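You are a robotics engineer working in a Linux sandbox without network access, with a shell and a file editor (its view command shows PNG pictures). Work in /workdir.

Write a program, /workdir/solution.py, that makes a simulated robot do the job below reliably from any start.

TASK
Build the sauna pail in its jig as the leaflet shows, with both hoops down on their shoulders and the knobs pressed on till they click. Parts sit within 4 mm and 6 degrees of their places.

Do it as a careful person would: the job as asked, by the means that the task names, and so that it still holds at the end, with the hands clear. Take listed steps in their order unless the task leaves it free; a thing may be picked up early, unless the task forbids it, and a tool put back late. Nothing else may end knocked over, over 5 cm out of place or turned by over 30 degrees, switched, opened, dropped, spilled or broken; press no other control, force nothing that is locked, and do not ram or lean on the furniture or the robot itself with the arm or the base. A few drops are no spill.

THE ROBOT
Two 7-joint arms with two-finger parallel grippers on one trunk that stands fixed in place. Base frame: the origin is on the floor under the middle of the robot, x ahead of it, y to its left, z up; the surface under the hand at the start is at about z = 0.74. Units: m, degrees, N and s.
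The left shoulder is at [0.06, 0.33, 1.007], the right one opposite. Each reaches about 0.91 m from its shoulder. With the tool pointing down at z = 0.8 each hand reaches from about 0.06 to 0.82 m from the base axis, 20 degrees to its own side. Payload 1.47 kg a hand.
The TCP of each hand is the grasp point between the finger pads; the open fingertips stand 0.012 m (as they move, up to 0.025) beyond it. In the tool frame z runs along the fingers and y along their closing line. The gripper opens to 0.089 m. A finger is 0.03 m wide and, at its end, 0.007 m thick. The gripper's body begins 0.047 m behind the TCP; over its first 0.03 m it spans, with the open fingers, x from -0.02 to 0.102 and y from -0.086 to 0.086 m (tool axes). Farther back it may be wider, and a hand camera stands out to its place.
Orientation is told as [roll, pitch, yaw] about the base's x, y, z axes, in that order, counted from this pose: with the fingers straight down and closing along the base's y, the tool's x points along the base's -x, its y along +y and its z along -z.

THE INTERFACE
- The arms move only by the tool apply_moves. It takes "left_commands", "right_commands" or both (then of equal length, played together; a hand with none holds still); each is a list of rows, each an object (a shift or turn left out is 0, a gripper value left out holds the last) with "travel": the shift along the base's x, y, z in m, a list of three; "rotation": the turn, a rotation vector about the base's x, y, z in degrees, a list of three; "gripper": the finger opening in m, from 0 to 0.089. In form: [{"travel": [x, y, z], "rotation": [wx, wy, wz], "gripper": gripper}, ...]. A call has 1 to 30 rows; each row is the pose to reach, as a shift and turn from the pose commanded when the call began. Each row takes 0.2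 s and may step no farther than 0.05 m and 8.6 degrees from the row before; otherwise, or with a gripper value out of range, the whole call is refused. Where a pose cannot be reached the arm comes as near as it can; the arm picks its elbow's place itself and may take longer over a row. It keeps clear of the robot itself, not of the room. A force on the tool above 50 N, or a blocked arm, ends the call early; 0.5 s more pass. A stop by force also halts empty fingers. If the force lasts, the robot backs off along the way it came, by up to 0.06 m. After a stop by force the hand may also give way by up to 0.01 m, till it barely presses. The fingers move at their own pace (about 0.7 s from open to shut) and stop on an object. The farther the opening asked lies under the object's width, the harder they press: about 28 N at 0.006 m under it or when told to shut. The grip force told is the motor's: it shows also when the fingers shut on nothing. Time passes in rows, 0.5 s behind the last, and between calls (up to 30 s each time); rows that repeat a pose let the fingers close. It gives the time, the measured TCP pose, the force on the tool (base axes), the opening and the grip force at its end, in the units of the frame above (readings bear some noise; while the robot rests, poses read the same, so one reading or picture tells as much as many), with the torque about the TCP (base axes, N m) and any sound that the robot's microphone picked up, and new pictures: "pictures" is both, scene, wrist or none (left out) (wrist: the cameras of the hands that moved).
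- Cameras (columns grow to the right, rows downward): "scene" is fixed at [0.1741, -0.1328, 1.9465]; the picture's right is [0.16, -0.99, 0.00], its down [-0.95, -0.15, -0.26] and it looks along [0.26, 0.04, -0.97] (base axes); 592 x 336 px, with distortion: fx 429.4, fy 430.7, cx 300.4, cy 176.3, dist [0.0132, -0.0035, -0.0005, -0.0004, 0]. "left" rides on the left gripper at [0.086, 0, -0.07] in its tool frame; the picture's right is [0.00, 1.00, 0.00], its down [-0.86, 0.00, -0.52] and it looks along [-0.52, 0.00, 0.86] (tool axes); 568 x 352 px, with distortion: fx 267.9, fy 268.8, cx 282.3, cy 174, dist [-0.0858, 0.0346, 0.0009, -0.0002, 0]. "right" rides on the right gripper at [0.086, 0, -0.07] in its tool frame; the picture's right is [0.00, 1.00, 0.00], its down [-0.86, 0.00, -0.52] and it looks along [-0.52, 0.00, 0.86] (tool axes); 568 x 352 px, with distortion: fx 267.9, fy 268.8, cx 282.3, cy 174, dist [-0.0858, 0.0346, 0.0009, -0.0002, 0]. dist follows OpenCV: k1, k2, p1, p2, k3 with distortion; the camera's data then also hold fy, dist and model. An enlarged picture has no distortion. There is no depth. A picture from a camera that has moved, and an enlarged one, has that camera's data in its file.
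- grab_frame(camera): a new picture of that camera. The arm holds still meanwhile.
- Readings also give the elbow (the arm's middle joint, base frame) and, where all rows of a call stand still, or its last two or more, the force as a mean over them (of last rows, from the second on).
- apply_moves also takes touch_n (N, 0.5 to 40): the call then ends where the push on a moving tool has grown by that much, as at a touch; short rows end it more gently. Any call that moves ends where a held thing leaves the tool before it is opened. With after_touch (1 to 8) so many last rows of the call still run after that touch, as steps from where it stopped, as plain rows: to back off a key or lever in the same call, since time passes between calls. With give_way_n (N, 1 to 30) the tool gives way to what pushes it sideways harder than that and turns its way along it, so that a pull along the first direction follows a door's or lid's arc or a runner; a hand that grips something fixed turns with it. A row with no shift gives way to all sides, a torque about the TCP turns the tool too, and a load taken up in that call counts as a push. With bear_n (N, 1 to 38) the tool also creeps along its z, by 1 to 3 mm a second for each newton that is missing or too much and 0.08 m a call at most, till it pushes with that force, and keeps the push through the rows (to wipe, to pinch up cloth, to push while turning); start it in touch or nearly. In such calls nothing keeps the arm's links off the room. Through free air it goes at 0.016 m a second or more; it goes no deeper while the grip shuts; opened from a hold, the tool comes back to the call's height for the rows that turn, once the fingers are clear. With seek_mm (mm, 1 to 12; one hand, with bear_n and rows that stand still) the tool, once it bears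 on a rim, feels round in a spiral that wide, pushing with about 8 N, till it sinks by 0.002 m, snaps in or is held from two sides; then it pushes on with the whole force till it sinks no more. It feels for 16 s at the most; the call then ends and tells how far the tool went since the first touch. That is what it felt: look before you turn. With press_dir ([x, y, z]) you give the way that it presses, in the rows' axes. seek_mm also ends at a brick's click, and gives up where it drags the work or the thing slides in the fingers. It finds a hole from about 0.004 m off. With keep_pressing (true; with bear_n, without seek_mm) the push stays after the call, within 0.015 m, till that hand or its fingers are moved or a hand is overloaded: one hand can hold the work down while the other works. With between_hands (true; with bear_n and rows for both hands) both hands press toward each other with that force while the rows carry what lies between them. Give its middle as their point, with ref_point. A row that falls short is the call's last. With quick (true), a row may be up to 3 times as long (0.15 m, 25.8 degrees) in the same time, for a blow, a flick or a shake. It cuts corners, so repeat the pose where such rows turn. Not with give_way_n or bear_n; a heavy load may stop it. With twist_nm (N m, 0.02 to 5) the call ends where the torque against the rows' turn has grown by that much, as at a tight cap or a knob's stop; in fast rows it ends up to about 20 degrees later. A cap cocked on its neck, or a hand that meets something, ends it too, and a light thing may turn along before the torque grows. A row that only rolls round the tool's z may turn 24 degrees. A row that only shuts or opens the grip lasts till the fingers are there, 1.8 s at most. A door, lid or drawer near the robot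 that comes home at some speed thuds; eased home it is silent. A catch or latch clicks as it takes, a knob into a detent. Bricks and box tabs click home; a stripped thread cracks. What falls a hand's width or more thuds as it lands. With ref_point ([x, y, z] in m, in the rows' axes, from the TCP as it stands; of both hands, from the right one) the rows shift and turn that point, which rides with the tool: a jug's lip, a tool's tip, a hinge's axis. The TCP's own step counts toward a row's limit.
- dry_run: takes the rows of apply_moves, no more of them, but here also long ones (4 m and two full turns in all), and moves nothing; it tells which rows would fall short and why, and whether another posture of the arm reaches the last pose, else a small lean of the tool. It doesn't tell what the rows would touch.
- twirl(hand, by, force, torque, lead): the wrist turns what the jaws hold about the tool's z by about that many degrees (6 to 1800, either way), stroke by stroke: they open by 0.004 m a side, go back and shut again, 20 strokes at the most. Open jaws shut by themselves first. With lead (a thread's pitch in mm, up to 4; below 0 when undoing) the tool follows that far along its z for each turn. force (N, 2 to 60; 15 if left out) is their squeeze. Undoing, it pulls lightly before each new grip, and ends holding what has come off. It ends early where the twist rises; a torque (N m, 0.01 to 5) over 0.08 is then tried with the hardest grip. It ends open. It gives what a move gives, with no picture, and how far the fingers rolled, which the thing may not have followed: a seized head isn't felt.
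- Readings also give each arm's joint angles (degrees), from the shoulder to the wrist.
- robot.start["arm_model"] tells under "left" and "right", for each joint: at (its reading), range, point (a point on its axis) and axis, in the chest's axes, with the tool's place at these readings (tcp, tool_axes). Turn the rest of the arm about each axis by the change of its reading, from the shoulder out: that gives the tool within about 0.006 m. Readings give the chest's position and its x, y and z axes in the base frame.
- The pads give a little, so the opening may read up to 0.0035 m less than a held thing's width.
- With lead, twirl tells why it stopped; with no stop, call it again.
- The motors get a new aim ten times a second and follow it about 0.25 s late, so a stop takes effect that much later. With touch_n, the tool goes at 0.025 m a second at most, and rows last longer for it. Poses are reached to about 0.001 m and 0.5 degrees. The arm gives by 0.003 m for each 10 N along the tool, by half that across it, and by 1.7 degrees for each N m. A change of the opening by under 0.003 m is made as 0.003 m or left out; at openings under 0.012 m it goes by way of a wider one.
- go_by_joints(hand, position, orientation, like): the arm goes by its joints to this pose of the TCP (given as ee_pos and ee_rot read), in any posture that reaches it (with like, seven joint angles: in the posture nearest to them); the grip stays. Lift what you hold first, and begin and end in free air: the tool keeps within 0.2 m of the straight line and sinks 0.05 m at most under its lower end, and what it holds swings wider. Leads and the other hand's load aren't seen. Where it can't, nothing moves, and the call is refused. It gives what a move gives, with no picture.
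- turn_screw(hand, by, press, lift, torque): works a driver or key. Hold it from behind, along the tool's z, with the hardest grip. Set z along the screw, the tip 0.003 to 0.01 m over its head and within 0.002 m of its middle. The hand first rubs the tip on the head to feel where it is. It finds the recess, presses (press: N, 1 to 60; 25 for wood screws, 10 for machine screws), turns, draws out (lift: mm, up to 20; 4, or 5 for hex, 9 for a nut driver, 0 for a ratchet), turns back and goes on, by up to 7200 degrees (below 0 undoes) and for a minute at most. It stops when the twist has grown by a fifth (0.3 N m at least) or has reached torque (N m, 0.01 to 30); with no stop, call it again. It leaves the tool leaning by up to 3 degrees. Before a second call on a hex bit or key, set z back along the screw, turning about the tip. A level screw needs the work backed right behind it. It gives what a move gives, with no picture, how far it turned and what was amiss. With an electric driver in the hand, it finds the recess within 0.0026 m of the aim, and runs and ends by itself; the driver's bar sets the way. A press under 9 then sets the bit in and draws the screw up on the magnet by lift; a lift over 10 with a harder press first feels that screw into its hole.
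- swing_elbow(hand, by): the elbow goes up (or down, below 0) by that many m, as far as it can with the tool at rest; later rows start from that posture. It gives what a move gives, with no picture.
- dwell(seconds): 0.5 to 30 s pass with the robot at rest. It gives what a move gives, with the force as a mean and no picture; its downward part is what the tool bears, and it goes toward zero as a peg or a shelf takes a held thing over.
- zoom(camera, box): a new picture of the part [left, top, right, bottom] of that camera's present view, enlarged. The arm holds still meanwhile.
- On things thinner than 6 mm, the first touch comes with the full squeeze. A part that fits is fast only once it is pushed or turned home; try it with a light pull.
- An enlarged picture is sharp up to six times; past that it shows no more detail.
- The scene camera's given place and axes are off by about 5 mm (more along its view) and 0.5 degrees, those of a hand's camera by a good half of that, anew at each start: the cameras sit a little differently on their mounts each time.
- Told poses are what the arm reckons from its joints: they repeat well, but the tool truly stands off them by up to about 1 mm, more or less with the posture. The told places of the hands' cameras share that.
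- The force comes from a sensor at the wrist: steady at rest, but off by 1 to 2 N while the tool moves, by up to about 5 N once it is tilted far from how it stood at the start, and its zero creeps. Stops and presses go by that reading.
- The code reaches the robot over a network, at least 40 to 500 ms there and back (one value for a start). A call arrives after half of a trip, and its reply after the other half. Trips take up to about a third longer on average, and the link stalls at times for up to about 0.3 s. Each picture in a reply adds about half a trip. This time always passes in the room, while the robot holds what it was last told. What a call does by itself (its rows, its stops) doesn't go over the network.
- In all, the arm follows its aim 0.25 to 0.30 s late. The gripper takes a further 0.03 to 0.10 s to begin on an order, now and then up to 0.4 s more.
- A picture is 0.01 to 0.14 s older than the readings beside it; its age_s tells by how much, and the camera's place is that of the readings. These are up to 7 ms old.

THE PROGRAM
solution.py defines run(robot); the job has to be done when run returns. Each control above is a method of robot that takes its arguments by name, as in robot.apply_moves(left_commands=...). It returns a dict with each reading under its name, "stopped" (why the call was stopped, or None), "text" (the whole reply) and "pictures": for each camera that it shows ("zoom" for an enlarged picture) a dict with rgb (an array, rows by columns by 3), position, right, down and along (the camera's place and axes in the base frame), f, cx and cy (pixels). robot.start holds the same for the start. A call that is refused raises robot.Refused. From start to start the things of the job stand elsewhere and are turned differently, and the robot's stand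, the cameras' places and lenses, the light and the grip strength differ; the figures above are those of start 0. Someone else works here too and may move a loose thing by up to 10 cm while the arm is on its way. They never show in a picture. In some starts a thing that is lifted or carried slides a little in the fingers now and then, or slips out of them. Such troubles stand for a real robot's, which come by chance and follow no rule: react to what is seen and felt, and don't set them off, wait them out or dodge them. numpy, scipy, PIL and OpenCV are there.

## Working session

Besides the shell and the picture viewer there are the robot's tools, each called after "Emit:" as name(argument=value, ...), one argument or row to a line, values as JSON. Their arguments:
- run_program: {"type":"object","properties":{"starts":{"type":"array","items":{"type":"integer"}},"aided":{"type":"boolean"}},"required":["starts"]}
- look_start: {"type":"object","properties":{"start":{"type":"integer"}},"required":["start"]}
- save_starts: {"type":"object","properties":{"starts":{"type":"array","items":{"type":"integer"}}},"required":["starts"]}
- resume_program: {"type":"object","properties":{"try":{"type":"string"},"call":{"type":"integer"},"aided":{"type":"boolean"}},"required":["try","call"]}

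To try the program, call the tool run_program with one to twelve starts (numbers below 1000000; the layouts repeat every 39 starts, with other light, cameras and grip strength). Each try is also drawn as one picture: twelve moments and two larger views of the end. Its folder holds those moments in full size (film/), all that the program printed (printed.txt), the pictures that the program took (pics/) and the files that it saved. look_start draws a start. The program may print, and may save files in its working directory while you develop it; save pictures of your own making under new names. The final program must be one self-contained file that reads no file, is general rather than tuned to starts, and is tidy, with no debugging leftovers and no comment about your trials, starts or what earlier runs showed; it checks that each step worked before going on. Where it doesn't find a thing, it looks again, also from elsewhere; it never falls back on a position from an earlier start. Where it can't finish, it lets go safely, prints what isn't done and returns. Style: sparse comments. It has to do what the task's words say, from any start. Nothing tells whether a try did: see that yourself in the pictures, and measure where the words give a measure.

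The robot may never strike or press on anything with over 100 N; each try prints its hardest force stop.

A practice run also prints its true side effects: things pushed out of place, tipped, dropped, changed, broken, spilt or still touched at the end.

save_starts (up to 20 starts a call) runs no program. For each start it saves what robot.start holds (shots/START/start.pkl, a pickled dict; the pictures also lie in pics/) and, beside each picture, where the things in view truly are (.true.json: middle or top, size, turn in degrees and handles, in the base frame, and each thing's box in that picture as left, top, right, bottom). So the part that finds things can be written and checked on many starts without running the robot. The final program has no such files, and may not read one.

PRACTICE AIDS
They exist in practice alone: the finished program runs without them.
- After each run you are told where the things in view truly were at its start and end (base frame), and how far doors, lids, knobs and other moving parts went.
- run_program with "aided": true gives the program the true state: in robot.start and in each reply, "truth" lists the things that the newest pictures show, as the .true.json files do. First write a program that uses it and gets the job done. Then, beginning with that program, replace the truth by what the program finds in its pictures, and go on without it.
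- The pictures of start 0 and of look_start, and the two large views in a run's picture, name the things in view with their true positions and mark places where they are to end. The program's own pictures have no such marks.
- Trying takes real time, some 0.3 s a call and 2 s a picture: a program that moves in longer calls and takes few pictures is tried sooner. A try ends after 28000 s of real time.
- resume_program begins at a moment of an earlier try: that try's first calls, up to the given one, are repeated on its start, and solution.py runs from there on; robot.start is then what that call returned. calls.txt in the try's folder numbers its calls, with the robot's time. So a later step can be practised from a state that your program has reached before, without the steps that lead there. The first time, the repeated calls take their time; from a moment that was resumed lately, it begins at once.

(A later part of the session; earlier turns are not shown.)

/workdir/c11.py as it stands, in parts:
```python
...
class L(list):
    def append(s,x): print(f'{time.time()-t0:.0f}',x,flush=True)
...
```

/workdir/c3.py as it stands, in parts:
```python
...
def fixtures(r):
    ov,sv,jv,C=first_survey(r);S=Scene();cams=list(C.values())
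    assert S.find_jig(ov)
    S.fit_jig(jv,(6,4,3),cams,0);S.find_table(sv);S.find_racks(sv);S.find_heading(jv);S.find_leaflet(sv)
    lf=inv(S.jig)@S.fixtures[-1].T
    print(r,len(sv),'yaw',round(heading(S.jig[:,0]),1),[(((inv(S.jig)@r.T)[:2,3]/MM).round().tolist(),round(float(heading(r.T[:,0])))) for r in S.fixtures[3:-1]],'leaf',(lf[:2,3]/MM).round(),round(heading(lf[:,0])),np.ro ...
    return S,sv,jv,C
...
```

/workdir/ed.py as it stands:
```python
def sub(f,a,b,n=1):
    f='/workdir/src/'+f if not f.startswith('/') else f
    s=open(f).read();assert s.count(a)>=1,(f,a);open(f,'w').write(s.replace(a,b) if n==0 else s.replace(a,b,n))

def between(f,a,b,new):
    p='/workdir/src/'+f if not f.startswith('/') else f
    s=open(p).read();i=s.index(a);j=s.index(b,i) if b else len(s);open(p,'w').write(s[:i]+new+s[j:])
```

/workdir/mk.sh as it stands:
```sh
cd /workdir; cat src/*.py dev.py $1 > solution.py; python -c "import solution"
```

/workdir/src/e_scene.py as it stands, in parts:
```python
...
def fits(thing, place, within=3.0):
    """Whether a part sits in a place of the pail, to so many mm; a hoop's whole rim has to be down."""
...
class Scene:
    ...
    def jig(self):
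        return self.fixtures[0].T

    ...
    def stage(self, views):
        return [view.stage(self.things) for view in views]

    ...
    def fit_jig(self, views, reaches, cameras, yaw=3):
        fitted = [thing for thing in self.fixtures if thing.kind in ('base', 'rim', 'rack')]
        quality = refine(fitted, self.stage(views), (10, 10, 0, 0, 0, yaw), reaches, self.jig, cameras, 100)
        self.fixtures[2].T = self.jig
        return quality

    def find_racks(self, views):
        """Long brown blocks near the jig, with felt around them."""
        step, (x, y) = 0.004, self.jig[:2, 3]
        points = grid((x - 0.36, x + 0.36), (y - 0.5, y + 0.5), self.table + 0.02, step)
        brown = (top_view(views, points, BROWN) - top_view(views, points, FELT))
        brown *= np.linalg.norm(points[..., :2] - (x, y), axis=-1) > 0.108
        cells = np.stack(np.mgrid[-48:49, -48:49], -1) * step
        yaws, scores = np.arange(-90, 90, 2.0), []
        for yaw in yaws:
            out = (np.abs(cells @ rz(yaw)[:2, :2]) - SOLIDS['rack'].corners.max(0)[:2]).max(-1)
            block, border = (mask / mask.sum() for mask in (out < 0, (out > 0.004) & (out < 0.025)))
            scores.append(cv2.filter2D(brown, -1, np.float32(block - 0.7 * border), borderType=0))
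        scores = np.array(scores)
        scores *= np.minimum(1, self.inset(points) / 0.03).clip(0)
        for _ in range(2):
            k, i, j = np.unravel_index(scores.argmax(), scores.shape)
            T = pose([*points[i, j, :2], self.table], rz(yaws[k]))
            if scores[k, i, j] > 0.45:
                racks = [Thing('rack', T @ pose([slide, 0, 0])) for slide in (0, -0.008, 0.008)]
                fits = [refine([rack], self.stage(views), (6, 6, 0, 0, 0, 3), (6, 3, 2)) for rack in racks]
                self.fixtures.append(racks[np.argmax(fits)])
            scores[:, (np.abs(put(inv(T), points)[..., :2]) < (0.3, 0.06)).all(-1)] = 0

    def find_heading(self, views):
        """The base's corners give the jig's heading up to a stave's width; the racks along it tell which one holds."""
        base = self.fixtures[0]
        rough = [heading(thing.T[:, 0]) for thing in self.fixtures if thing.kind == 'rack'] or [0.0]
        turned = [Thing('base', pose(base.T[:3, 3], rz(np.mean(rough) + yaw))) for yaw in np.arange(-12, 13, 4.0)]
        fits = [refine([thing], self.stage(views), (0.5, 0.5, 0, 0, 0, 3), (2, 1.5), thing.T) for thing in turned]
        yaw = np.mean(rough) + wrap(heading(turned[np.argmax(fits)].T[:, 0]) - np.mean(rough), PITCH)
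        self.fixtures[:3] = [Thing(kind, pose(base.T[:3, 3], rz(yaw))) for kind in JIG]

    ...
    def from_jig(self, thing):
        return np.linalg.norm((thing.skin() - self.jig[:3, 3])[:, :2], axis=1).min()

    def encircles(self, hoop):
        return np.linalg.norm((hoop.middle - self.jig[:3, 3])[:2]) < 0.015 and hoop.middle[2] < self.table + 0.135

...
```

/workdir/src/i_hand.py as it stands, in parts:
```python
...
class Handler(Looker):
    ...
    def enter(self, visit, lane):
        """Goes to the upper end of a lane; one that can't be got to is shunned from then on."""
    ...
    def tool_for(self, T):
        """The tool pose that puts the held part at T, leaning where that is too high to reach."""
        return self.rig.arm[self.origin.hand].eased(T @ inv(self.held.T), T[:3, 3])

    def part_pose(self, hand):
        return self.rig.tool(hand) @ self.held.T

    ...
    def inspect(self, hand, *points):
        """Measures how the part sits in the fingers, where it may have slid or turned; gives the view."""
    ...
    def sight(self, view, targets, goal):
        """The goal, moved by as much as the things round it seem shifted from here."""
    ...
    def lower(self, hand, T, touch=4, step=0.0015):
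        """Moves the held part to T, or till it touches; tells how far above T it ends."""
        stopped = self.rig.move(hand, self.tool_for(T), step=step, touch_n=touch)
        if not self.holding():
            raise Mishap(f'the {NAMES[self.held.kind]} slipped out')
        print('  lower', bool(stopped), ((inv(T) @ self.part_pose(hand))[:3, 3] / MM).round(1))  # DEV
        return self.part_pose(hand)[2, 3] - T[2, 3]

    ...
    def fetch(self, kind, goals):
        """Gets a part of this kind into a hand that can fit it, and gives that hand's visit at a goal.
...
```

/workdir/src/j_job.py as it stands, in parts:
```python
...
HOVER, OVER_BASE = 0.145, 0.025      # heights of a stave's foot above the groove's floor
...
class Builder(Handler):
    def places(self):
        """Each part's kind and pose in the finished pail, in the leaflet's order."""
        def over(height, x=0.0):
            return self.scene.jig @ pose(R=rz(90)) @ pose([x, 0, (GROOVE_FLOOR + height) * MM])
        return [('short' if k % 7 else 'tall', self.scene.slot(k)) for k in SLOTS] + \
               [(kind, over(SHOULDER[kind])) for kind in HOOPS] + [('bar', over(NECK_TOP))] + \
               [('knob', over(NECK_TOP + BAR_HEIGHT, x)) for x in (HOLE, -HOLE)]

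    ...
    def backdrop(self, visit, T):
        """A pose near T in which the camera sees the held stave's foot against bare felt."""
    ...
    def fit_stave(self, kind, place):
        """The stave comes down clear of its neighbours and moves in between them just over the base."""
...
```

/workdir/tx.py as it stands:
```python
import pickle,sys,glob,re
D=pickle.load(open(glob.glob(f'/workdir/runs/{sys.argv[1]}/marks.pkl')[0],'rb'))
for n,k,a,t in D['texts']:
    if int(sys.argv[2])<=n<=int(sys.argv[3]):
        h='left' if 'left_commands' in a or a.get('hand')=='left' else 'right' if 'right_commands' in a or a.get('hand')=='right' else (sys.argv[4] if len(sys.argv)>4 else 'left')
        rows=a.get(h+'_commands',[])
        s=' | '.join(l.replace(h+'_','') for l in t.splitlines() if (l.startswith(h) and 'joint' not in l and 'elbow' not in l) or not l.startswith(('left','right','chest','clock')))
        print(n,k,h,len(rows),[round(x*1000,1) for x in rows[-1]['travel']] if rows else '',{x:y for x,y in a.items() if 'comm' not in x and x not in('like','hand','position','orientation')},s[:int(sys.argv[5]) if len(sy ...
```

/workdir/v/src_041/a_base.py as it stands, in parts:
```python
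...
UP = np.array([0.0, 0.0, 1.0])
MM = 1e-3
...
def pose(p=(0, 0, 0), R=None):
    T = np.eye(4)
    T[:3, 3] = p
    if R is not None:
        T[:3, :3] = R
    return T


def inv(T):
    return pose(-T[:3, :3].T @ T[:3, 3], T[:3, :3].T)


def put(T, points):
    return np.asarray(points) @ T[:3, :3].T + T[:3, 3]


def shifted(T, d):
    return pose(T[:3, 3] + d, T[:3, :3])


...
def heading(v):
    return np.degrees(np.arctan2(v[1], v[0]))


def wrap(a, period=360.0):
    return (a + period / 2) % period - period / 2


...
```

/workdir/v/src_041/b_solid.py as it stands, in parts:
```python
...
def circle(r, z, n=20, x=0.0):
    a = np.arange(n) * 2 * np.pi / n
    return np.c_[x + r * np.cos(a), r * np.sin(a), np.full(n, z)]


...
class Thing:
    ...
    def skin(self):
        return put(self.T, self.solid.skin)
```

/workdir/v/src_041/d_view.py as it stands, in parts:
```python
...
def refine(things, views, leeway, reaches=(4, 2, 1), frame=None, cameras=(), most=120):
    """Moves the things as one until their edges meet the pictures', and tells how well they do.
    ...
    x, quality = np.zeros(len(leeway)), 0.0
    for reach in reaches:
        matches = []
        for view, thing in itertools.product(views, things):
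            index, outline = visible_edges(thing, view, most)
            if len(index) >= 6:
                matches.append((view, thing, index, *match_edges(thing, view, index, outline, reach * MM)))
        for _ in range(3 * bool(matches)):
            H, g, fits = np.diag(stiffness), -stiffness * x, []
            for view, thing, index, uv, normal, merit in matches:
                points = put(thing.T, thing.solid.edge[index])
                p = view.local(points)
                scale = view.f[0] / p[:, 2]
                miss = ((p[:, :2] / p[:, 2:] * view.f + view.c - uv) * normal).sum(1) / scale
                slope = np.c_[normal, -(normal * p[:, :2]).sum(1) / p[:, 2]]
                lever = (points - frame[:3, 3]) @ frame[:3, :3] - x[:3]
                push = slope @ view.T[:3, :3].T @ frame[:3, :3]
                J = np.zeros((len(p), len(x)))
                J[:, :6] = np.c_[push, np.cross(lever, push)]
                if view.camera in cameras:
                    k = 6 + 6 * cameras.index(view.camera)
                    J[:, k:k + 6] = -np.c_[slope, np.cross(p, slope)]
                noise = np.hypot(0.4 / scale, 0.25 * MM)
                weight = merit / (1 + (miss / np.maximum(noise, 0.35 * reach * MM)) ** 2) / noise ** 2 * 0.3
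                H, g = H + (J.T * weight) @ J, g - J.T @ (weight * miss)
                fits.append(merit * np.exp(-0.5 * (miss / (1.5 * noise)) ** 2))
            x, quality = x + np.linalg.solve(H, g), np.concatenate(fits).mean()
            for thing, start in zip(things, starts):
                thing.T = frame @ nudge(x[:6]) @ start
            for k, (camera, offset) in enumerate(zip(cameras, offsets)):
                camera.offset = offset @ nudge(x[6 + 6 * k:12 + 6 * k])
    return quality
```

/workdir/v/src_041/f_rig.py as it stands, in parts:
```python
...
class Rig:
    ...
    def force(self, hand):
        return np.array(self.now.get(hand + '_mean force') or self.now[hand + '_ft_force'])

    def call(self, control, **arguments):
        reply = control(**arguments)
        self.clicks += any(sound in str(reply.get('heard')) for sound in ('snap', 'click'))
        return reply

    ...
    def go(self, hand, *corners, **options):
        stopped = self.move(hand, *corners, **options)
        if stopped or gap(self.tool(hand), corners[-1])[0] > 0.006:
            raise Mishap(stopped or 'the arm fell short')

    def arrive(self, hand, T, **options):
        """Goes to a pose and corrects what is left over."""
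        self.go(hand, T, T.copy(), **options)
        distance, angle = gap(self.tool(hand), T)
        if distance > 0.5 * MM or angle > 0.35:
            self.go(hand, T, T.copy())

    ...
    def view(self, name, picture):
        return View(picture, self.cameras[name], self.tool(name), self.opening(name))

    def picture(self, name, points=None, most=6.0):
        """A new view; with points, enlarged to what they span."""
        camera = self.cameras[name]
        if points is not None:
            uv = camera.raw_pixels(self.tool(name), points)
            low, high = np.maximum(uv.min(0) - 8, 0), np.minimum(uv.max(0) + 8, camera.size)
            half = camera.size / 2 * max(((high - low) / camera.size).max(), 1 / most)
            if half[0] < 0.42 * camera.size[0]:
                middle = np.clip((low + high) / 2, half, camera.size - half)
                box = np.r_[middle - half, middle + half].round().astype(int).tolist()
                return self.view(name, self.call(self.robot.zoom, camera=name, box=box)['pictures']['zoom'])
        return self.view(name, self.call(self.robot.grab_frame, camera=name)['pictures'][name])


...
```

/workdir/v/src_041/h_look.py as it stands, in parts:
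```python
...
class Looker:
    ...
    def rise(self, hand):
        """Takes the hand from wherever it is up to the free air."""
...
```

```bash
cd /workdir && cat src/g_plan.py; grep -n "from_jig" src/*.py
```

```text
# ---------------------------------------------------------------- planning

CEILING = TABLE + 0.26      # above this, nothing on the table is in the way
STAND_OFF = pose(-0.05 * UP)
ELBOW_ROOM = 0.13
TOPPLING = [pose(R=ry(-lean)) for lean in (20, 40, 60, 75)]       # a stave falls inward if it falls


class Grasp:
    """A tool pose in a part's frame. Only a final grasp will do for fitting the part."""

    def __init__(self, tip, direction, closing, width, cost=0.0, final=False):
        self.width, self.cost, self.final, self.by_edges = width * MM, cost, final, abs(closing[1]) > 0.5
        self.opening = self.width + 0.014 * bool(width)
        R = np.array([np.cross(closing, direction), closing, direction]).T
        self.T = pose(np.array(tip) * MM - fingertip(self.width) * R[:, 2], R)

    def holds(self, opening):
        return max(self.width - 0.004, 0.001) < opening < self.width + 0.004


def stave_grasps(kind):
    lean, centre, width = ry(-LEAN), (2.6, 0, 113.5), 11.6
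    sections = [(72, -2.0, 12.3, 35.6), (106, -3.0, 8.5, 33.9), (48, -1.3, 13.7, 36.2), (16, -0.4, 16.6, 37.6)]
    if kind == 'tall':
        lean, centre, width = np.eye(3), (PEG_X, 0, 162), 9.0
        sections.append((150, -3.3, 5.2, 24.6))
    for side, angle in itertools.product((1, -1), (0, 5, -5, 10, -10, 20, -20, 32, -32, 45, -45, 60, -60, 80, -80)):
        direction = lean @ rx(angle) @ -UP
        tip = centre + 11.5 * direction - [0, 9 * np.sin(np.radians(angle)), 0]
        yield Grasp(tip, direction, side * lean[:, 0], width, abs(angle) / 25, abs(angle) < 40)
    for z, inner, outer, width in sections:
        cost = 2 + abs(z - 72) / 30
        for side, way, angle in itertools.product((1, -1), (1, -1), (42, 54, 70, 90, 115)):
            direction = ry(-LEAN) @ rx(way * angle) @ -UP
            tip = [(inner + outer) / 2, 0, z] + 3 * direction
            yield Grasp(tip, direction, side * ry(-LEAN)[:, 0], outer - inner, cost + 0.5)
        for side, way, angle in itertools.product((1, -1), (1, -1), (15, 30, 42, 54, 70, 90, 110, 130)):
            direction = ry(way * angle) @ -UP
            corner = 15.5 * abs(direction[2])
            x = inner + 1.6 + corner if way > 0 else outer + 0.7 - corner
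            x = x if angle > 20 else outer - 2
            slide = (outer - 2 - x) / np.tan(np.radians(way * angle)) if 20 < angle else 0
            if angle > 20 or z > 100:
                yield Grasp((x, 0, z - slide), direction, (0, side, 0), width, cost)


def part_grasps(kind):
    if kind in STAVES:
        yield from stave_grasps(kind)
    elif kind in HOOPS:
        for side in (1, -1):
            yield Grasp((HOOP_RADIUS[kind] - 0.7, 0, 7), -UP, (side, 0, 0), 3.6, 0, True)
    else:
        slides = {0: 0, 20: 0.7, -20: 0.7, 55: 2, -55: 2} if kind == 'bar' else {0: 0, 8: 1.5, -8: 1.5}
        for (x, cost), angle in itertools.product(slides.items(), (0, 12, -12, 25, -25)):
            tip = x, 0, 2.5 + 14 * abs(np.sin(np.radians(angle)))
            yield Grasp(tip, ry(angle) @ -UP, (0, 1, 0), 22, cost + abs(angle) / 10, cost < 2)
    if kind == 'bar':
        for x, side in itertools.product((0, 40, -40), (1, -1)):
            yield Grasp((x, 2, BAR_HEIGHT / 2), (0, -1, 0), side * UP, BAR_HEIGHT, 3 + abs(x) / 40)
    if kind == 'knob':
        for way, angle in itertools.product((1, -1), (45, 57, 123, 135)):
            yield Grasp((0, 0, 7.5), ry(way * angle) @ -UP, (0, 1, 0), 22, 4)


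def hoop_presses(kind):
    """The shut fingers on a hoop's edge, leaning away from the staves."""
    for side, lean in itertools.product((1, -1), (15, 25)):
        edge = [HOOP_RADIUS[kind] - 2.3, 0, HOOP_HEIGHT + 1]
        yield Grasp(edge + ry(lean) @ [15.5, 0, 0], ry(lean) @ -UP, (0, side, 0), 0)


def touches(thing, along):
    """The shut fingers on the middle of a lying part's top."""
    skin, middle = thing.skin(), thing.middle[:2]
    top = [*middle, skin[np.linalg.norm(skin[:, :2] - middle, axis=1) < 0.008, 2].max()]
    corners = np.array(oblong(-15.5, 15.5, -7, 7, 0)) * MM
    for yaw, roll, pitch in itertools.product((0, 90, 180, 270), (0, 15, -15, 28, -28), (0, 25, -25)):
        R = rz(heading(along)) @ turn([roll, pitch, 0]) @ rz(yaw) @ DOWN
        tips = corners @ R.T
        tip = top - tips[tips[:, 2] < tips[:, 2].min() + MM].mean(0)
        R = thing.T[:3, :3].T @ R
        yield Grasp(put(inv(thing.T), tip) / MM, R[:, 2], R[:, 1], 0, (abs(roll) + abs(pitch)) / 20)


GRASPS = {kind: [grasp for grasp in part_grasps(kind)
                 if gripper(grasp.opening).distance(put(inv(grasp.T), SOLIDS[kind].skin)).min() > 0.003] for kind in KIT}
PRESSES = {kind: list(hoop_presses(kind)) for kind in HOOPS}
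PRESSES['knob'] = [Grasp((0, 0, KNOB_HEIGHT + 8), ry(lean) @ -UP, (0, 1, 0), 0, abs(lean) / 3) for lean in (0, 10, -10)]


def stances(kind, upright):
    """Ways to leave a part on the table: its turn and height when it is let go, and its turn at rest."""
    if kind in STAVES:
        return [(ry(-1.3), 0, np.eye(3))] if upright else [(R, 0, R) for R in LYING]
    if kind == 'knob':
        return [(R, height, R) for R in [np.eye(3) if upright else ry(-90)] for height in (0, 0.006)]
    return [(np.eye(3), 0, np.eye(3))] + [(rx(47), 0, np.eye(3))] * (kind == 'bar')


def alike(kind, T):
    """The poses in which a part looks the same, or into which the shutting fingers roll a stave that lies on edge."""
    if kind in STAVES and abs(T[2, 1]) > 0.9:
        return [T, flipped(Thing(kind, T), rz(-np.degrees(np.arctan(T[2, 0] / T[2, 1])))).T]
    if kind == 'knob' and 45 < tilt(T) < 135:
        T = pose(T[:3, 3], frame_about(T[:3, 2]))
    return [T @ pose(R=rz(yaw)) for yaw in range(0, 360, {'short': 360, 'tall': 360, 'bar': 180}.get(kind, 20))]


class Obstacles:
    """Points on the things around, each with the gap that should be kept from it and the overlap that it bears."""

    def __init__(self, scene, things):
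        self.table, rows = scene.table, [np.zeros((0, 5))]
        for thing in things:
            if thing in scene.built:
                want, give = (0.002, 0.002) if thing.kind == 'short' else (0.004, 0.0012)
            elif thing.kind == 'leaflet':
                want, give = 0.02, -0.002
            elif thing.kind in STAVES and tilt(thing.T) < 60:
                want, give = 0.009, -0.001
            else:
                want, give = 0.003, 0.0
            points = thing.skin()
            rows.append(np.c_[points, np.tile([want, give], (len(points), 1))])
        rows = np.concatenate(rows)
        self.rows = rows[np.argsort(rows[:, 2])]

    def room(self, solid, poses):
        """One where the solid is well clear in all these poses, zero or less where it touches."""
        room = 1.0
        for T in poses:
            corners = put(T, solid.corners)
            low, high = corners.min(0) - 0.015, corners.max(0) + 0.015
            rows = self.rows[np.searchsorted(self.rows[:, 2], low[2]):]
            rows = rows[(rows[:, 0] > low[0]) & (rows[:, 0] < high[0]) & (rows[:, 1] > low[1]) & (rows[:, 1] < high[1])]
            if len(rows):
                room = min(room, ((solid.distance(put(inv(T), rows[:, :3])) + rows[:, 4]) / rows[:, 3]).min())
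        return room

    def clear_of_arm(self, arm, q):
        _, joints, _ = arm.forward(q)
        points = np.r_[spread(joints[0, 3], joints[0, 4], 0.03), spread(joints[0, 4], joints[0, 6], 0.03)]
        rows = self.rows[np.searchsorted(self.rows[:, 2], points[:, 2].min() - 0.075):, :3]
        return points[:, 2].min() > self.table + 0.09 and not (len(rows) and cKDTree(points).query(rows)[0].min() < 0.075)


class Visit:
    """A hand at a part: the ways from there to free air, with and without the part, and the postures at their ends."""

    def __init__(self, hand, grasp, spot, q, cost):
        self.hand, self.grasp, self.spot, self.q, self.cost = hand, grasp, spot, q, cost
        self.tool, self.opening, self.rest = spot @ grasp.T, grasp.opening, spot
        self.empty = self.loaded = None
        self.checked = False


class Planner:
    """Finds grasps and stops on the way for the scene as it is now."""

    def __init__(self, arms, scene, shun=None):
        self.arms, self.scene, self.shun = arms, scene, shun
        self.visited, self.obstacles, self.cleared = {}, {}, {}

    def around(self, thing, loose_only=False):
        if (thing, loose_only) not in self.obstacles:
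            others = [t for t in self.scene.things if t is not thing and not (loose_only and t not in self.scene.loose)]
            self.obstacles[thing, loose_only] = Obstacles(self.scene, others)
        return self.obstacles[thing, loose_only]

    def apart(self, hand, T):
        """By how much the gripper keeps clear of the trunk and both arms' columns."""
        corners = put(T, gripper(0.05).corners)
        trunk = np.maximum(corners[:, 0] - 0.1, np.abs(corners[:, 1]) - 0.33).min()
        return min(trunk, *(np.linalg.norm((corners - arm.point[0])[:, :2], axis=1).min() - (0.125 if name == hand else 0.19)
                            for name, arm in self.arms.items()))

    def lane(self, hand, corners, q, outline):
        """The way on from these tool poses, straight up until the outline clears the ceiling; and the posture there."""
        arm, T = self.arms[hand], corners[-1]
        points = put(T, outline)
        pivot, gate, rise = points[points[:, 2] < points[:, 2].min() + 0.005].mean(0), T, 0.0
        for _ in range(2):
            rise += max(CEILING - put(gate, outline)[:, 2].min(), 0)
            gate = arm.eased(shifted(T, rise * UP), pivot + rise * UP)
        top = next((top for top in (shifted(T, h * UP) for h in np.linspace(rise, 0, 27)) if arm.stretch(top) < REACH), T)
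        way = corners + [top, gate]
        postures, ok = arm.inverse(np.array(way), q)
        smooth = np.abs(postures - q)[:, 4].max() < 60 and (postures[:, 5] * np.sign(q[5])).min() > 8
        if ok.all() and smooth and arm.slack(postures).min() > 7 and min(self.apart(hand, T) for T in way) > -0.005:
            return way, postures[-1]

    def visits(self, hand, thing, spot, grasps):
        """For each grasp that the hand can take on the part at this spot, its visits."""
        known = self.visited.setdefault((hand, thing, spot.tobytes()), {})
        new = [grasp for grasp in grasps if grasp not in known]
        known.update({grasp: [] for grasp in new})
        floor = self.scene.table - (0.003 if spot is thing.T else 0.001)
        options = [(grasp, T) for T in alike(thing.kind, spot) for grasp in new
                   if (T @ grasp.T)[2, 2] < -0.42 and lowest(T @ grasp.T, gripper(grasp.width)) > floor]
        if options:
            arm, obstacles = self.arms[hand], self.around(thing)
            tools = np.array([T @ grasp.T for grasp, T in options])
            for (grasp, T), tool, q, ok in zip(options, tools, *arm.postures(tools)):
                if ok and arm.slack(q) > 9 and abs(q[5]) > 12 and q[3] > 35 and self.apart(hand, tool) > 0:
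                    room = min(obstacles.room(gripper(opening), [tool]) for opening in (grasp.opening, grasp.width))
                    if room > 0:
                        strain = max(0, 55 - q[3]) / 15 + max(0, 20 - arm.slack(q)) / 10 + 2 * (1 + tool[2, 2])
                        strain += max(0, 1 - self.apart(hand, tool) / 0.05)
                        strain += sum(6 * np.exp(-a / 12) for d, a in (gap(tool, B) for B in self.scene.blocked) if d < 0.03)
                        known[grasp].append(Visit(hand, grasp, T, q, 6 * (1 - room) ** 2 + strain))
        return {grasp: known[grasp] for grasp in grasps if known[grasp]}

    def passable(self, visit, thing):
        """Works out a visit's lanes, and what their narrowness adds to its cost."""
        if not visit.checked:
            visit.checked = True
            room = self.empty_room(visit, thing)
            if room > 0 and visit.grasp.width:
                room = min(room, self.loaded_room(visit, thing))
            visit.cost += 3 * (1 - room) ** 2 if room > 0 else np.inf
        return visit.cost < np.inf

    def empty_room(self, visit, thing):
        arm, obstacles, tool = self.arms[visit.hand], self.around(thing), visit.tool
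        hand = gripper(visit.grasp.opening)
        lane = self.lane(visit.hand, [tool, arm.eased(tool @ STAND_OFF)], visit.q, hand.corners)
        room = obstacles.room(hand, polyline(lane[0], 0.012, 9)) if lane and obstacles.clear_of_arm(arm, visit.q) else 0
        if room > 0:
            visit.empty, way = lane, polyline(lane[0][:2], 0.012, 9)
            for opening in visit.grasp.opening + np.array([0.008, 0.016]):
                if obstacles.room(gripper(opening), way) >= 1 and lowest(tool, gripper(opening)) > self.scene.table:
                    visit.opening = opening
        return room

    def loaded_room(self, visit, thing):
        obstacles, loose = self.around(thing), self.around(thing, loose_only=True)
        tool, hand, held = visit.tool, gripper(visit.grasp.width), inv(visit.grasp.T)
        corners = [tool, self.arms[visit.hand].eased(shifted(tool, 0.03 * UP))]
        visit.loaded = self.lane(visit.hand, corners, visit.q, np.r_[hand.corners, put(held, thing.solid.corners)])
        if not visit.loaded:
            return 0
        way, lifted = polyline(visit.loaded[0], 0.012, 9)[1:], polyline(visit.loaded[0][1:], 0.025, 9)
        touching = max(0, 0.4 - loose.room(thing.solid, [visit.spot]))
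        return min(obstacles.room(hand, way), obstacles.room(thing.solid, [T @ held for T in lifted]) + 1,
                   loose.room(thing.solid, [T @ held for T in way]) + touching)

    def reachable(self, thing, spot, grasps):
        return any(self.passable(visit, thing) for hand in HANDS
                   for visits in self.visits(hand, thing, spot, grasps).values() for visit in visits)

    def transfer(self, thing, start, spot, grasps):
        """The best way to take a part from one pose to another in one of these grasps: cost, pick and place."""
        options = []
        for hand in HANDS:
            picks = self.visits(hand, thing, start, grasps)
            hopeful = [grasp for grasp in picks if min(visit.cost for visit in picks[grasp]) < np.inf]
            for grasp, places in self.visits(hand, thing, spot, hopeful).items():
                options += [(grasp.cost + a.cost + b.cost, a, b) for a in picks[grasp] for b in places]
        best = None
        for cost, a, b in sorted(options, key=lambda option: option[0]):
            if cost == np.inf or best and cost > best[0] - 0.3:
                break
            if self.passable(b, thing) and self.passable(a, thing):
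                cost = a.grasp.cost + a.cost + b.cost
                best = (cost, a, b) if not best or cost < best[0] else best
        return best

    def clearings(self, thing, upright):
        """Free places on the table, first those that both hands reach well: poses to let go in, and poses at rest."""
        if (thing, upright) in self.cleared:
            return self.cleared[thing, upright]
        scene, solid, spots = self.scene, thing.solid, self.cleared.setdefault((thing, upright), [])
        points = put(scene.jig, grid((-0.2, 0.25), (-0.62, 0.63), 0.0, 0.02).reshape(-1, 3))
        free = cKDTree(self.around(thing).rows[:, :2]).query(points[:, :2], distance_upper_bound=0.2)[0]
        free = np.minimum(free, scene.inset(points) - 0.05) * (np.linalg.norm(points - scene.jig[:3, 3], axis=1) > 0.12)
        reach = np.array([np.linalg.norm((points - arm.point[0])[:, :2], axis=1) for arm in self.arms.values()])
        worth = np.minimum(free, solid.radius + 0.04) - 0.2 * np.maximum(reach.max(0) - 0.58, 0)
        worth[(free < 0.035) | (reach.min(0) < 0.27) | self.shunned(thing, points)] = -1

        def on_table(point, R):
            T = pose(point - R @ solid.middle, R)
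            return shifted(T, (scene.table - lowest(T, solid)) * UP)

        while worth.max() > -1 and len(spots) < 100 * len(stances(thing.kind, upright)):
            point = points[worth.argmax()]
            worth[np.linalg.norm(points - point, axis=1) < 0.07] = -1
            for (R, height, resting), yaw in itertools.product(stances(thing.kind, upright), range(0, 360, 45)):
                T, rest = shifted(on_table(point, rz(yaw) @ R), height * UP), on_table(point, rz(yaw) @ resting)
                poses = [T, rest] + [rest @ fall for fall in TOPPLING if upright and thing.kind in STAVES]
                if not (yaw and upright and thing.kind in (*HOOPS, 'knob')) \
                        and scene.inset(put(poses[-1], solid.corners)).min() > 0.01 and self.around(thing).room(solid, poses) >= 1:
                    spots.append((T, rest))
        return spots

    def props(self, thing):
        """Places to stand a stave where the jig's rim or a rack keeps it from tipping over."""
        walls = [(self.scene.jig, k * PITCH, RIM_RADIUS, 0) for k in range(14) if thing.kind == 'tall']
        walls += [(rack.T, yaw, RACK_SIDE, y) for rack in self.scene.fixtures if rack.kind == 'rack'
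                  for yaw in (90, -90) for y in (-116, 23, 116)]
        spots = [T @ pose(R=rz(yaw)) @ pose(np.array([x + 2.3, y, 0]) * MM) for T, yaw, x, y in walls]
        return [(T, T) for T in spots if not self.shunned(thing, T[:3, 3]) and self.around(thing).room(thing.solid, [T]) > 0.3
                and self.around(thing, loose_only=True).room(thing.solid, [T]) >= 1]

    def shunned(self, thing, points):
        return bool(self.shun) and cKDTree(self.shun.skin()).query(points)[0] < ELBOW_ROOM + thing.solid.radius

    def route(self, thing, start, goals, stops):
        """The first transfer of a way to one of the goals with this many stops.

        The last stop is upright. A stave that is let go by its edges may tip over there, so it is better off at a prop.
        """
        grasps = GRASPS[thing.kind]
        if stops == 0:
            ways = [self.transfer(thing, start, goal, [grasp for grasp in grasps if grasp.final]) for goal in goals]
            return min(filter(None, ways), key=lambda way: way[0], default=None) if goals else (0,)
        if not self.reachable(thing, start, grasps):
            return None
        tippy = thing.kind in STAVES and stops == 1
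        props = self.props(thing) if tippy else []
        best, tried = None, 0
        for k, (spot, rest) in enumerate(props + self.clearings(thing, stops == 1)):
            way = self.transfer(thing, start, spot, grasps)
            cost = way and way[0] + (0.5 if k < len(props) else 4 * (tippy and way[1].grasp.by_edges))
            if way and (not best or cost < best[0]):
                onward = self.route(thing, rest, goals, stops - 1)
                if onward and (not best or cost + onward[0] < best[0]):
                    best, way[2].rest = (cost + onward[0], *way[1:]), rest
            tried += bool(best) and k >= len(props)
            if tried > 24 / stops:
                break
        return best

    def choose(self, things, goals):
        """Of these parts the one that is easiest to bring nearer to a goal: cost, stops, part, pick and place.

        Those that could be knocked off the table go early.
        """
        finals = [grasp for thing in things[:1] for grasp in GRASPS[thing.kind] if grasp.final]
        if goals and not any(self.reachable(thing, goal, finals) for goal in goals for thing in things[:2]):
            return None
        options = []
        for stops in range(0 if goals else 1, 3):
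            for thing in things:
                way = self.route(thing, thing.T, goals, stops)
                if way:
                    doubt, brink = max(0, 0.3 - thing.quality), max(0, 0.12 - self.scene.inset(thing.middle))
                    options.append((way[0] + 5 * stops + 10 * doubt - 15 * brink, stops, thing, *way[1:]))
                if stops and options and min(option[0] for option in options) < 5 * stops + 5:
                    break
            if options and min(option[0] for option in options) < 5 * stops + 9:
                break
        return min(options, key=lambda option: option[0], default=None)

    def movable(self, thing, start):
        return any(self.route(thing, start, [], stops) for stops in (1, 2))

    def in_the_way(self, thing, goals):
        """The loose parts without which this one could be taken, or at least slid."""
        def among(things):
            return Planner(self.arms, self.scene.variant(things))

        others = sorted((t for t in self.scene.loose if t is not thing), key=lambda t: -np.linalg.norm(t.middle - thing.middle))
        for free in (lambda kept: among(kept).choose([thing], goals), lambda kept: among(kept).drag(thing)):
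            kept = [thing]
            if free(kept):
                for other in others:
                    kept += [other] if free(kept + [other]) else []
                return [other for other in others if other not in kept]
        return []

    def drag(self, thing):
        """How to slide a lying part to where it can be picked up: the visit, and the tool's way along the table."""
        along = thing.T[:3, 0 if thing.kind == 'bar' else 2]
        obstacles, loose = self.around(thing), self.around(thing, loose_only=True)
        buried = loose.room(thing.solid, [shifted(thing.T, 0.01 * UP)]) < -1
        if thing.kind not in (*STAVES, 'bar') or abs(along[2]) > 0.5 or buried or self.movable(thing, thing.T):
            return None
        grasps, along, options = list(touches(thing, along)), unit(along * [1, 1, 0]), []
        shifts = itertools.product(np.arange(-4, 5) * 0.035, (0, 0.016, -0.016, 0.035, -0.035, 0.06, -0.06))
        for a, b in sorted(shifts, key=lambda shift: np.hypot(*shift))[1:]:
            steps = [0, a * along, a * along + b * np.cross(UP, along)]
            way = polyline([shifted(thing.T, step) for step in steps], 0.01, 9)
            if self.scene.inset(put(way[-1], thing.solid.middle)) < 0.035 \
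                    or obstacles.room(thing.solid, way) < min(obstacles.room(thing.solid, way[:1]), 0) - 1 \
                    or loose.room(thing.solid, way) < min(loose.room(thing.solid, way[:1]), 0.5) - 0.1:
                continue
            slide = self.transfer(thing, thing.T, way[-1], grasps)
            if slide and gap(slide[1].tool, slide[2].tool)[1] < 1:
                tools = [shifted(slide[1].tool, step) for step in steps]
                lift = self.transfer(thing, way[-1], way[-1], GRASPS[thing.kind])
                if lift and obstacles.room(gripper(0), polyline(tools, 0.01, 9)) > 0.3:
                    options.append((slide[0] + lift[0] + 20 * np.hypot(a, b), way[-1], slide[1], tools))
        for _, end, visit, tools in sorted(options, key=lambda option: option[0])[:6]:
            if self.movable(thing, end):
                return visit, tools
src/e_scene.py:281:    def from_jig(self, thing):
```

```bash
cd /workdir && python - <<'EOF'
from ed import sub,between
between('e_scene.py','    def from_jig(self','    def encircles','''    def across_jig(self):
        return [t for t in self.loose if np.linalg.norm((t.skin() - self.jig[:3, 3])[:, :2], axis=1).min() < 0.092]

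''')
sub('e_scene.py',"""                fits = [refine([rack], self.stage(views), (6, 6, 0, 0, 0, 3), (6, 3, 2)) for rack in racks]
                self.fixtures.append(racks[np.argmax(fits)])""","""                merits = [refine([rack], self.stage(views), (6, 6, 0, 0, 0, 3), (6, 3, 2)) for rack in racks]
                self.fixtures.append(racks[np.argmax(merits)])""")
sub('e_scene.py',"""        fits = [refine([thing], self.stage(views), (0.5, 0.5, 0, 0, 0, 3), (2, 1.5), thing.T) for thing in turned]
        yaw = np.mean(rough) + wrap(heading(turned[np.argmax(fits)]""","""        merits = [refine([thing], self.stage(views), (0.5, 0.5, 0, 0, 0, 3), (2, 1.5), thing.T) for thing in turned]
        yaw = np.mean(rough) + wrap(heading(turned[np.argmax(merits)]""")
sub('e_scene.py',"""        quality = refine(fitted, self.stage(views), (10, 10, 0, 0, 0, yaw), reaches, self.jig, cameras, 100)
        self.fixtures[2].T = self.jig
        return quality
""","""        refine(fitted, self.stage(views), (10, 10, 0, 0, 0, yaw), reaches, self.jig, cameras, 100)
        self.fixtures[2].T = self.jig
""")
sub('d_view.py',"H, g, fits = np.diag","H, g, merits = np.diag")
sub('d_view.py',"                fits.append(merit *","                merits.append(merit *")
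sub('d_view.py',"np.concatenate(fits).mean()","np.concatenate(merits).mean()")
sub('f_rig.py',"""                box = np.r_[middle - half, middle + half].round().astype(int).tolist()
                return self.view(name, self.call(self.robot.zoom, camera=name, box=box)""","""                part = np.r_[middle - half, middle + half].round().astype(int).tolist()
                return self.view(name, self.call(self.robot.zoom, camera=name, box=part)""")
EOF
cat > x10.py <<'EOF'

RESUME=('043_start342',147)
def MAIN(b):
    for k in (1,2):
        kind,place=b.places()[k]
        b.fit_stave(kind,place)
    b.rise('left');b.rise('right')
EOF
sh mk.sh x10.py
```

```text
(no output)
```

Emit:
resume_program(
  try="043_start342",
  call=147,
  aided=true,
)

```text
start 342: the program ran to its end; ended at 521 s after 107 calls; force stops 0; side effects: stave is still touched; picture: runs/047_start342/film.png
truly, at the start (base frame, m): tall brown stave middle [0.48, -0.246, 0.839], turned -39.0 degrees; short pale stave middle [0.559, 0.106, 0.802], turned -118.0 degrees; short pale stave middle [0.589, -0.23, 0.802], turned -56.0 degrees; short pale stave middle [0.247, -0.215, 0.802], turned -58.0 degrees; short pale stave middle [0.249, 0.046, 0.802], turned -77.0 degrees; short pale stave middle [0.265, -0.376, 0.802], turned 100.0 degrees; short pale stave middle [0.403, -0.214, 0.802], turned -133.0 degrees; tall brown stave middle [0.592, -0.039, 0.839], turned -149.0 degrees; short pale stave middle [0.323, -0.04, 0.802], turned 161.0 degrees; short pale stave middle [0.603, 0.188, 0.802], turned -153.0 degrees; short pale stave middle [0.295, -0.101, 0.749], turned 8.0 degrees; short pale stave middle [0.355, 0.246, 0.802], turned 119.0 degrees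; short pale stave middle [0.323, 0.109, 0.802], turned -105.0 degrees; short pale stave middle [0.242, 0.278, 0.802], turned -21.0 degrees; wide copper hoop middle [0.536, 0.373, 0.748], turned 24.0 degrees; narrow copper hoop middle [0.401, -0.448, 0.748], turned 86.0 degrees
truly, at the end (base frame, m): tall brown stave middle [0.429, 0.096, 0.85], turned 90.0 degrees; short pale stave middle [0.559, 0.106, 0.802], turned -118.0 degrees; short pale stave middle [0.589, -0.23, 0.802], turned -56.0 degrees; short pale stave middle [0.247, -0.215, 0.802], turned -58.0 degrees; short pale stave middle [0.249, 0.046, 0.802], turned -77.0 degrees; short pale stave middle [0.265, -0.376, 0.802], turned 100.0 degrees; short pale stave middle [0.403, -0.214, 0.802], turned -133.0 degrees; tall brown stave middle [0.43, -0.052, 0.998], turned -90.0 degrees; short pale stave middle [0.323, -0.04, 0.802], turned 161.0 degrees; short pale stave middle [0.603, 0.188, 0.802], turned -153.0 degrees; short pale stave middle [0.57, -0.359, 0.749], turned 45.0 degrees; short pale stave middle [0.355, 0.246, 0.802], turned 119.0 degrees; short pale stave middle [0.323, 0.109, 0.802], turned -105.0 degrees; short pale stave middle [0.242, 0.278, 0.802], turned -21.0 degrees; wide copper hoop middle [0.536, 0.373, 0.748], turned 24.0 degrees; narrow copper hoop middle [0.401, -0.448, 0.748], turned 86.0 degrees
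Traceback (most recent call last):
  File "solution.py", line 2510, in run
    with contextlib.redirect_stdout(out): MAIN(b)
                                          ~~~~^^^
  File "solution.py", line 2528, in MAIN
    b.fit_stave(kind,place)
    ~~~~~~~~~~~^^^^^^^^^^^^
  File "solution.py", line 2225, in fit_stave
    raise Mishap('a stave would not go in')
<run_path>.Mishap: a stave would not go in

clock: 520.1
left_ee_pos: [0.4296, -0.0461, 1.0709]
left_ee_rot: [0.0, 0.1, 180.0]
left_ft_force: [-0.1, 0.4, -0.8]
left_wrist_torque: [-0.06, -0.04, -0.01]
left_grip_width: 0.0093
left_finger_force: 27.8
left_joint angles: [40.3, 9.8, 5.9, 88.0, -1.1, 82.2, 46.2]
left_elbow: [0.1339, 0.26, 1.287]
right_ee_pos: [0.25, -0.5999, 1.1499]
right_ee_rot: [-0.1, -0.1, 40.2]
right_ft_force: [-0.4, -0.3, 0.7]
right_wrist_torque: [0.04, -0.05, 0.0]
right_grip_width: 0.0173
right_finger_force: 0.0
right_jo
[]
  lower True [ 0.3  0.2 15.1]
clock 520.1 cpu 3 MB 190
```

```bash
cd /workdir && cut -c1-160 runs/047_start342/dev.txt | head -70; grep -v "^  [ht]" runs/044_start342/dev.txt | cut -c1-100; python tx.py 044_start342 147 300 left 230 | grep touch_n | cut -c1-250
```

```text
@147  tall stops 0 left [ 0.592 -0.038  0.839] tilt 0 tool 0 0 w 9 0.0 0.0 0.0 to [ 0.43  -0.047  0.75 ]
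  pick 0.49 2.93 [0.0009 0.2783]
  grip 0.0096 [-0.06  0.03  0.24] [0.0005 0.1098]
  held 0.58 0 [-0.7 -0.4  1. ] [ 0.4 -0.  -0.2]
  target 0.56 [-1.7 -0.3 -0. ]
  lower False [-0.2  0.4 -0.2]
  lower True [ 1.2 -0.5 15.4]
  lower True [ 1.2  0.8 15.4]
  lower False [-0.4 -0.1  0.6]
  lower True [ 1.4  0.2 15.4]
  lower False [0.3 0.6 0.2]
  lower True [ 1.1  1.1 15.4]
  lower False [0.2 0.3 0.4]
  lower True [-0.1  0.6 15.5]
  lower True [ 1.1 -0.4 16.6]
  held 0.63 0 [-0.8 -0.   0.5] [-0.   0.2  0.2]
  target 0.35 [-1.7 -0.3 -0. ]
  lower False [ 0.7 -0.2  0.4]
  lower True [ 0.9  0.1 13.4]
  lower True [ 0.6  1.1 13.1]
  lower False [-0.  -1.2  0.9]
  lower True [ 0.6 -0.3 13.8]
  lower False [0.6 0.2 0.4]
  lower True [ 2.1 -0.5 12.9]
  lower False [-0.8  0.1  1.1]
  lower True [ 1.1  0.5 17.1]
  lower True [ 0.7  0.6 14.3]
  held 0.61 0 [ 0.3  0.1 -0.5] [ 0.  -0.3 -0.3]
  target 0.39 [-1.8 -0.7 -0. ]
  lower False [0.5 0.3 0.2]
  lower True [ 1.2  0.6 14.1]
  lower True [ 0.9  0.4 13.6]
  lower False [ 1.5 -0.7  0.4]
  lower True [ 0.9  0.4 13.9]
  lower False [ 0.1 -0.6  0.6]
  lower True [ 2.3 -0.3 13.4]
  lower False [ 1.  -0.1  0.6]
  lower True [ 0.8  0.  13.4]
  lower True [ 0.3  0.2 15.1]
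@147  tall stops 0 left [ 0.592 -0.038  0.839] tilt 0 tool 0 0 w 9 0.0 0.0 0.0 to [ 0.43  -0.047  0.
  pick 0.51 2.93 [0.0012 0.2767]
  grip 0.0096 [-0.1  -0.07 -0.14] [0.0006 0.2004]
  lower True [ 1.   0.1 15.8]
TRY 0 0 0 0 above 11.8 [-0.3 -0.1  0.9] [-0.08, -0.06, -0.01] [ 0.4297 -0.0522  0.8613] [([0.43, -0.
  lower True [ 0.6  0.2 14.8]
TRY 1 2 0 0 above 10.8 [-0.4 -0.8  0.5] [-0.14, -0.05, -0.01] [ 0.432  -0.0538  0.8603] [([0.433, -0
  lower True [ 1.5  0.8 13.8]
TRY 1 -2 0 0 above 9.8 [-0.2  0.   0.7] [-0.09, -0.03, -0.02] [ 0.4278 -0.0546  0.8593] [([0.429, -0
  lower False [1.1 0.7 2. ]
TRY 1 4 0 0 above -2.0 [-0.5  0.9  2.5] [0.01, 0.03, -0.02] [ 0.4339 -0.0541  0.8475] [([0.436, -0.0
  lower False [ 0.4 -0.   2.1]
TRY 1 -4 0 0 above -1.9 [-0.8  0.3  3.1] [-0.07, 0.03, -0.02] [ 0.4252 -0.053   0.8476] [([0.427, -0
  lower False [-0.1  0.4  1.7]
TRY 1 0 1.5 0 above -2.3 [-0.6 -0.6  2. ] [-0.18, -0.07, -0.02] [ 0.4296 -0.0522  0.8472] [([0.432, 
  lower False [0.1 1.  1.4]
TRY 1 0 -1.5 0 above -2.6 [-0.5 -0.1  1.8] [-0.14, 0.01, -0.01] [ 0.43   -0.0532  0.8469] [([0.432, 
  lower False [ 0.4 -0.1  2.3]
TRY 1 0 3 0 above -1.7 [-0.8 -0.5  2.6] [-0.24, 0.22, -0.03] [ 0.43   -0.053   0.8478] [([0.432, -0.
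  lower False [0.2 0.1 2.2]
TRY 1 0 -3 0 above -1.8 [-0.4 -0.8  2.5] [-0.24, 0.0, 0.01] [ 0.4289 -0.0532  0.8477] [([0.431, -0.0
  lower True [1.6 0.8 2.4]
TRY 1 0 0 1.5 above -1.7 [-0.2  0.3  0.1] [-0.08, -0.06, -0.01] [ 0.4297 -0.0564  0.8477] [([0.432, 
  lower False [ 0.7 -0.4  2.1]
TRY 1 0 0 -1.5 above -1.9 [-0.4  0.1  2.6] [-0.02, 0.02, -0.01] [ 0.4292 -0.0506  0.8477] [([0.431, 
  lower True [ 1.5  0.3 13.8]
TRY 0 0 0 0 above 9.8 [-0.2  0.2  0.4] [-0.17, -0.06, -0.01] [ 0.4296 -0.0526  0.8594] [([0.432, -0.
156 apply_moves left 10 [-0.0, -0.0, -49.8] {'touch_n': 5} ee_pos: [0.5971, -0.0362, 0.9155] | ee_rot: [0.0, 0.0, 121.0] | ft_force: [0.2, 0.2, -0.1] | wrist_torque: [-0.03, 0.01, -0.01] | grip_width: 0.0384 | finger_force: 0.1
170 apply_moves left 21 [-0.2, -0.0, -31.0] {'touch_n': 4} ee_pos: [0.4311, -0.0463, 0.9382] | ee_rot: [0.7, 0.0, 180.0] | ft_force: [-0.3, -0.1, 0.9] | wrist_torque: [-0.08, -0.06, -0.01] | grip_width: 0.0096 | finger_force: 28.0 | stopped in row 14
181 apply_moves left 21 [-0.4, 0.2, -30.7] {'touch_n': 4} ee_pos: [0.4338, -0.0481, 0.9377] | ee_rot: [0.6, -0.1, -179.7] | ft_force: [-0.4, -0.8, 0.5] | wrist_torque: [-0.14, -0.05, -0.01] | grip_width: 0.0096 | finger_force: 28.2 | stopped in row 1
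191 apply_moves left 21 [0.2, -0.3, -31.1] {'touch_n': 4} ee_pos: [0.4304, -0.0491, 0.9355] | ee_rot: [0.5, -0.1, 179.8] | ft_force: [-0.2, 0.0, 0.7] | wrist_torque: [-0.09, -0.03, -0.02] | grip_width: 0.0093 | finger_force: 27.6 | stopped in row 15 
201 apply_moves left 21 [0.2, 0.5, -30.6] {'touch_n': 4} ee_pos: [0.4369, -0.0485, 0.9233] | ee_rot: [0.6, -0.4, -180.0] | ft_force: [-0.5, 0.9, 2.5] | wrist_torque: [0.01, 0.03, -0.02] | grip_width: 0.0093 | finger_force: 27.3
212 apply_moves left 21 [-0.7, 0.3, -31.3] {'touch_n': 4} ee_pos: [0.4282, -0.0476, 0.9233] | ee_rot: [0.5, -0.4, -179.5] | ft_force: [-0.8, 0.3, 3.1] | wrist_torque: [-0.07, 0.03, -0.02] | grip_width: 0.0093 | finger_force: 27.6
223 apply_moves left 21 [-0.6, -0.4, -31.3] {'touch_n': 4} ee_pos: [0.4323, -0.0468, 0.9233] | ee_rot: [0.5, -0.2, -177.4] | ft_force: [-0.6, -0.6, 2.0] | wrist_torque: [-0.18, -0.07, -0.02] | grip_width: 0.0096 | finger_force: 28.2
234 apply_moves left 21 [0.7, 0.5, -30.4] {'touch_n': 4} ee_pos: [0.4331, -0.0481, 0.9231] | ee_rot: [0.4, -0.2, 179.8] | ft_force: [-0.5, -0.1, 1.8] | wrist_torque: [-0.14, 0.01, -0.01] | grip_width: 0.0093 | finger_force: 28.1
245 apply_moves left 21 [0.5, 0.1, -31.3] {'touch_n': 4} ee_pos: [0.4329, -0.0475, 0.9232] | ee_rot: [0.5, -0.6, -175.8] | ft_force: [-0.8, -0.5, 2.6] | wrist_torque: [-0.24, 0.22, -0.03] | grip_width: 0.0093 | finger_force: 28.5
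254 apply_moves left 21 [-0.1, 0.1, -30.7] {'touch_n': 4} ee_pos: [0.432, -0.0483, 0.9231] | ee_rot: [0.3, -0.3, 178.0] | ft_force: [-0.4, -0.8, 2.5] | wrist_torque: [-0.24, 0.0, 0.01] | grip_width: 0.0093 | finger_force: 28.3
263 apply_moves left 21 [0.1, -0.0, -30.7] {'touch_n': 4} ee_pos: [0.4327, -0.0526, 0.9233] | ee_rot: [-0.6, -0.3, -178.8] | ft_force: [-0.2, 0.3, 0.1] | wrist_torque: [-0.08, -0.06, -0.01] | grip_width: 0.0093 | finger_force: 27.8 | stopped in row 2
274 apply_moves left 21 [-0.4, -0.4, -30.9] {'touch_n': 4} ee_pos: [0.4324, -0.0433, 0.923] | ee_rot: [2.1, -0.6, -179.0] | ft_force: [-0.4, 0.1, 2.6] | wrist_torque: [-0.02, 0.02, -0.01] | grip_width: 0.0093 | finger_force: 27.5
285 apply_moves left 21 [0.4, -0.6, -30.9] {'touch_n': 4} ee_pos: [0.4329, -0.047, 0.9351] | ee_rot: [0.8, -0.5, -178.9] | ft_force: [-0.2, 0.2, 0.4] | wrist_torque: [-0.17, -0.06, -0.01] | grip_width: 0.0093 | finger_force: 28.0 | stopped in row 14 
```

```bash
cd /workdir && cat > x11.py <<'EOF'

RESUME=('043_start342',147)
def MAIN(b):
    S,rig=b.scene,b.rig
    kind,place=b.places()[1]
    visit=b.fetch(kind,[place]);hand=visit.hand
    b.enter(visit,visit.loaded)
    outside=b.backdrop(visit,place@pose(HOVER*UP));rig.go(hand,b.tool_for(shifted(outside,0.09*UP)))
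    rig.go(hand,b.tool_for(outside),step=0.015)
    goal=b.sight(b.inspect(hand,put(place,circle(45,20)*MM)),S.fixtures[:2],place)
    rig.arrive(hand,b.tool_for(shifted(goal,HOVER*UP)),step=0.015)
    rig.arrive(hand,b.tool_for(shifted(goal,0.027*UP)),step=0.01)
    for y in (0,4):
      for x in (0,-1,-2,-3,-4,-5,-6,0,1,1.5,2,2.5,3,3.5,4,4.5,5,6,7):
        g=goal@pose([x*MM,y*MM,0])
        rig.arrive(hand,b.tool_for(shifted(g,0.027*UP)),step=0.01)
        a=b.lower(hand,shifted(g,-0.004*UP),touch=2.5)-0.004
        print('TRY',x,y,'above',round(a/MM,1),'at',(put(inv(goal),b.part_pose(hand)[:3,3])/MM).round(1),rig.force(hand),rig.now[hand+'_wrist_torque'])
        rig.go(hand,b.tool_for(shifted(g,0.027*UP)),step=0.005)
    rig.go(hand,b.tool_for(shifted(goal,HOVER*UP)),step=0.015)
EOF
sh mk.sh x11.py
```

```text
(no output)
```

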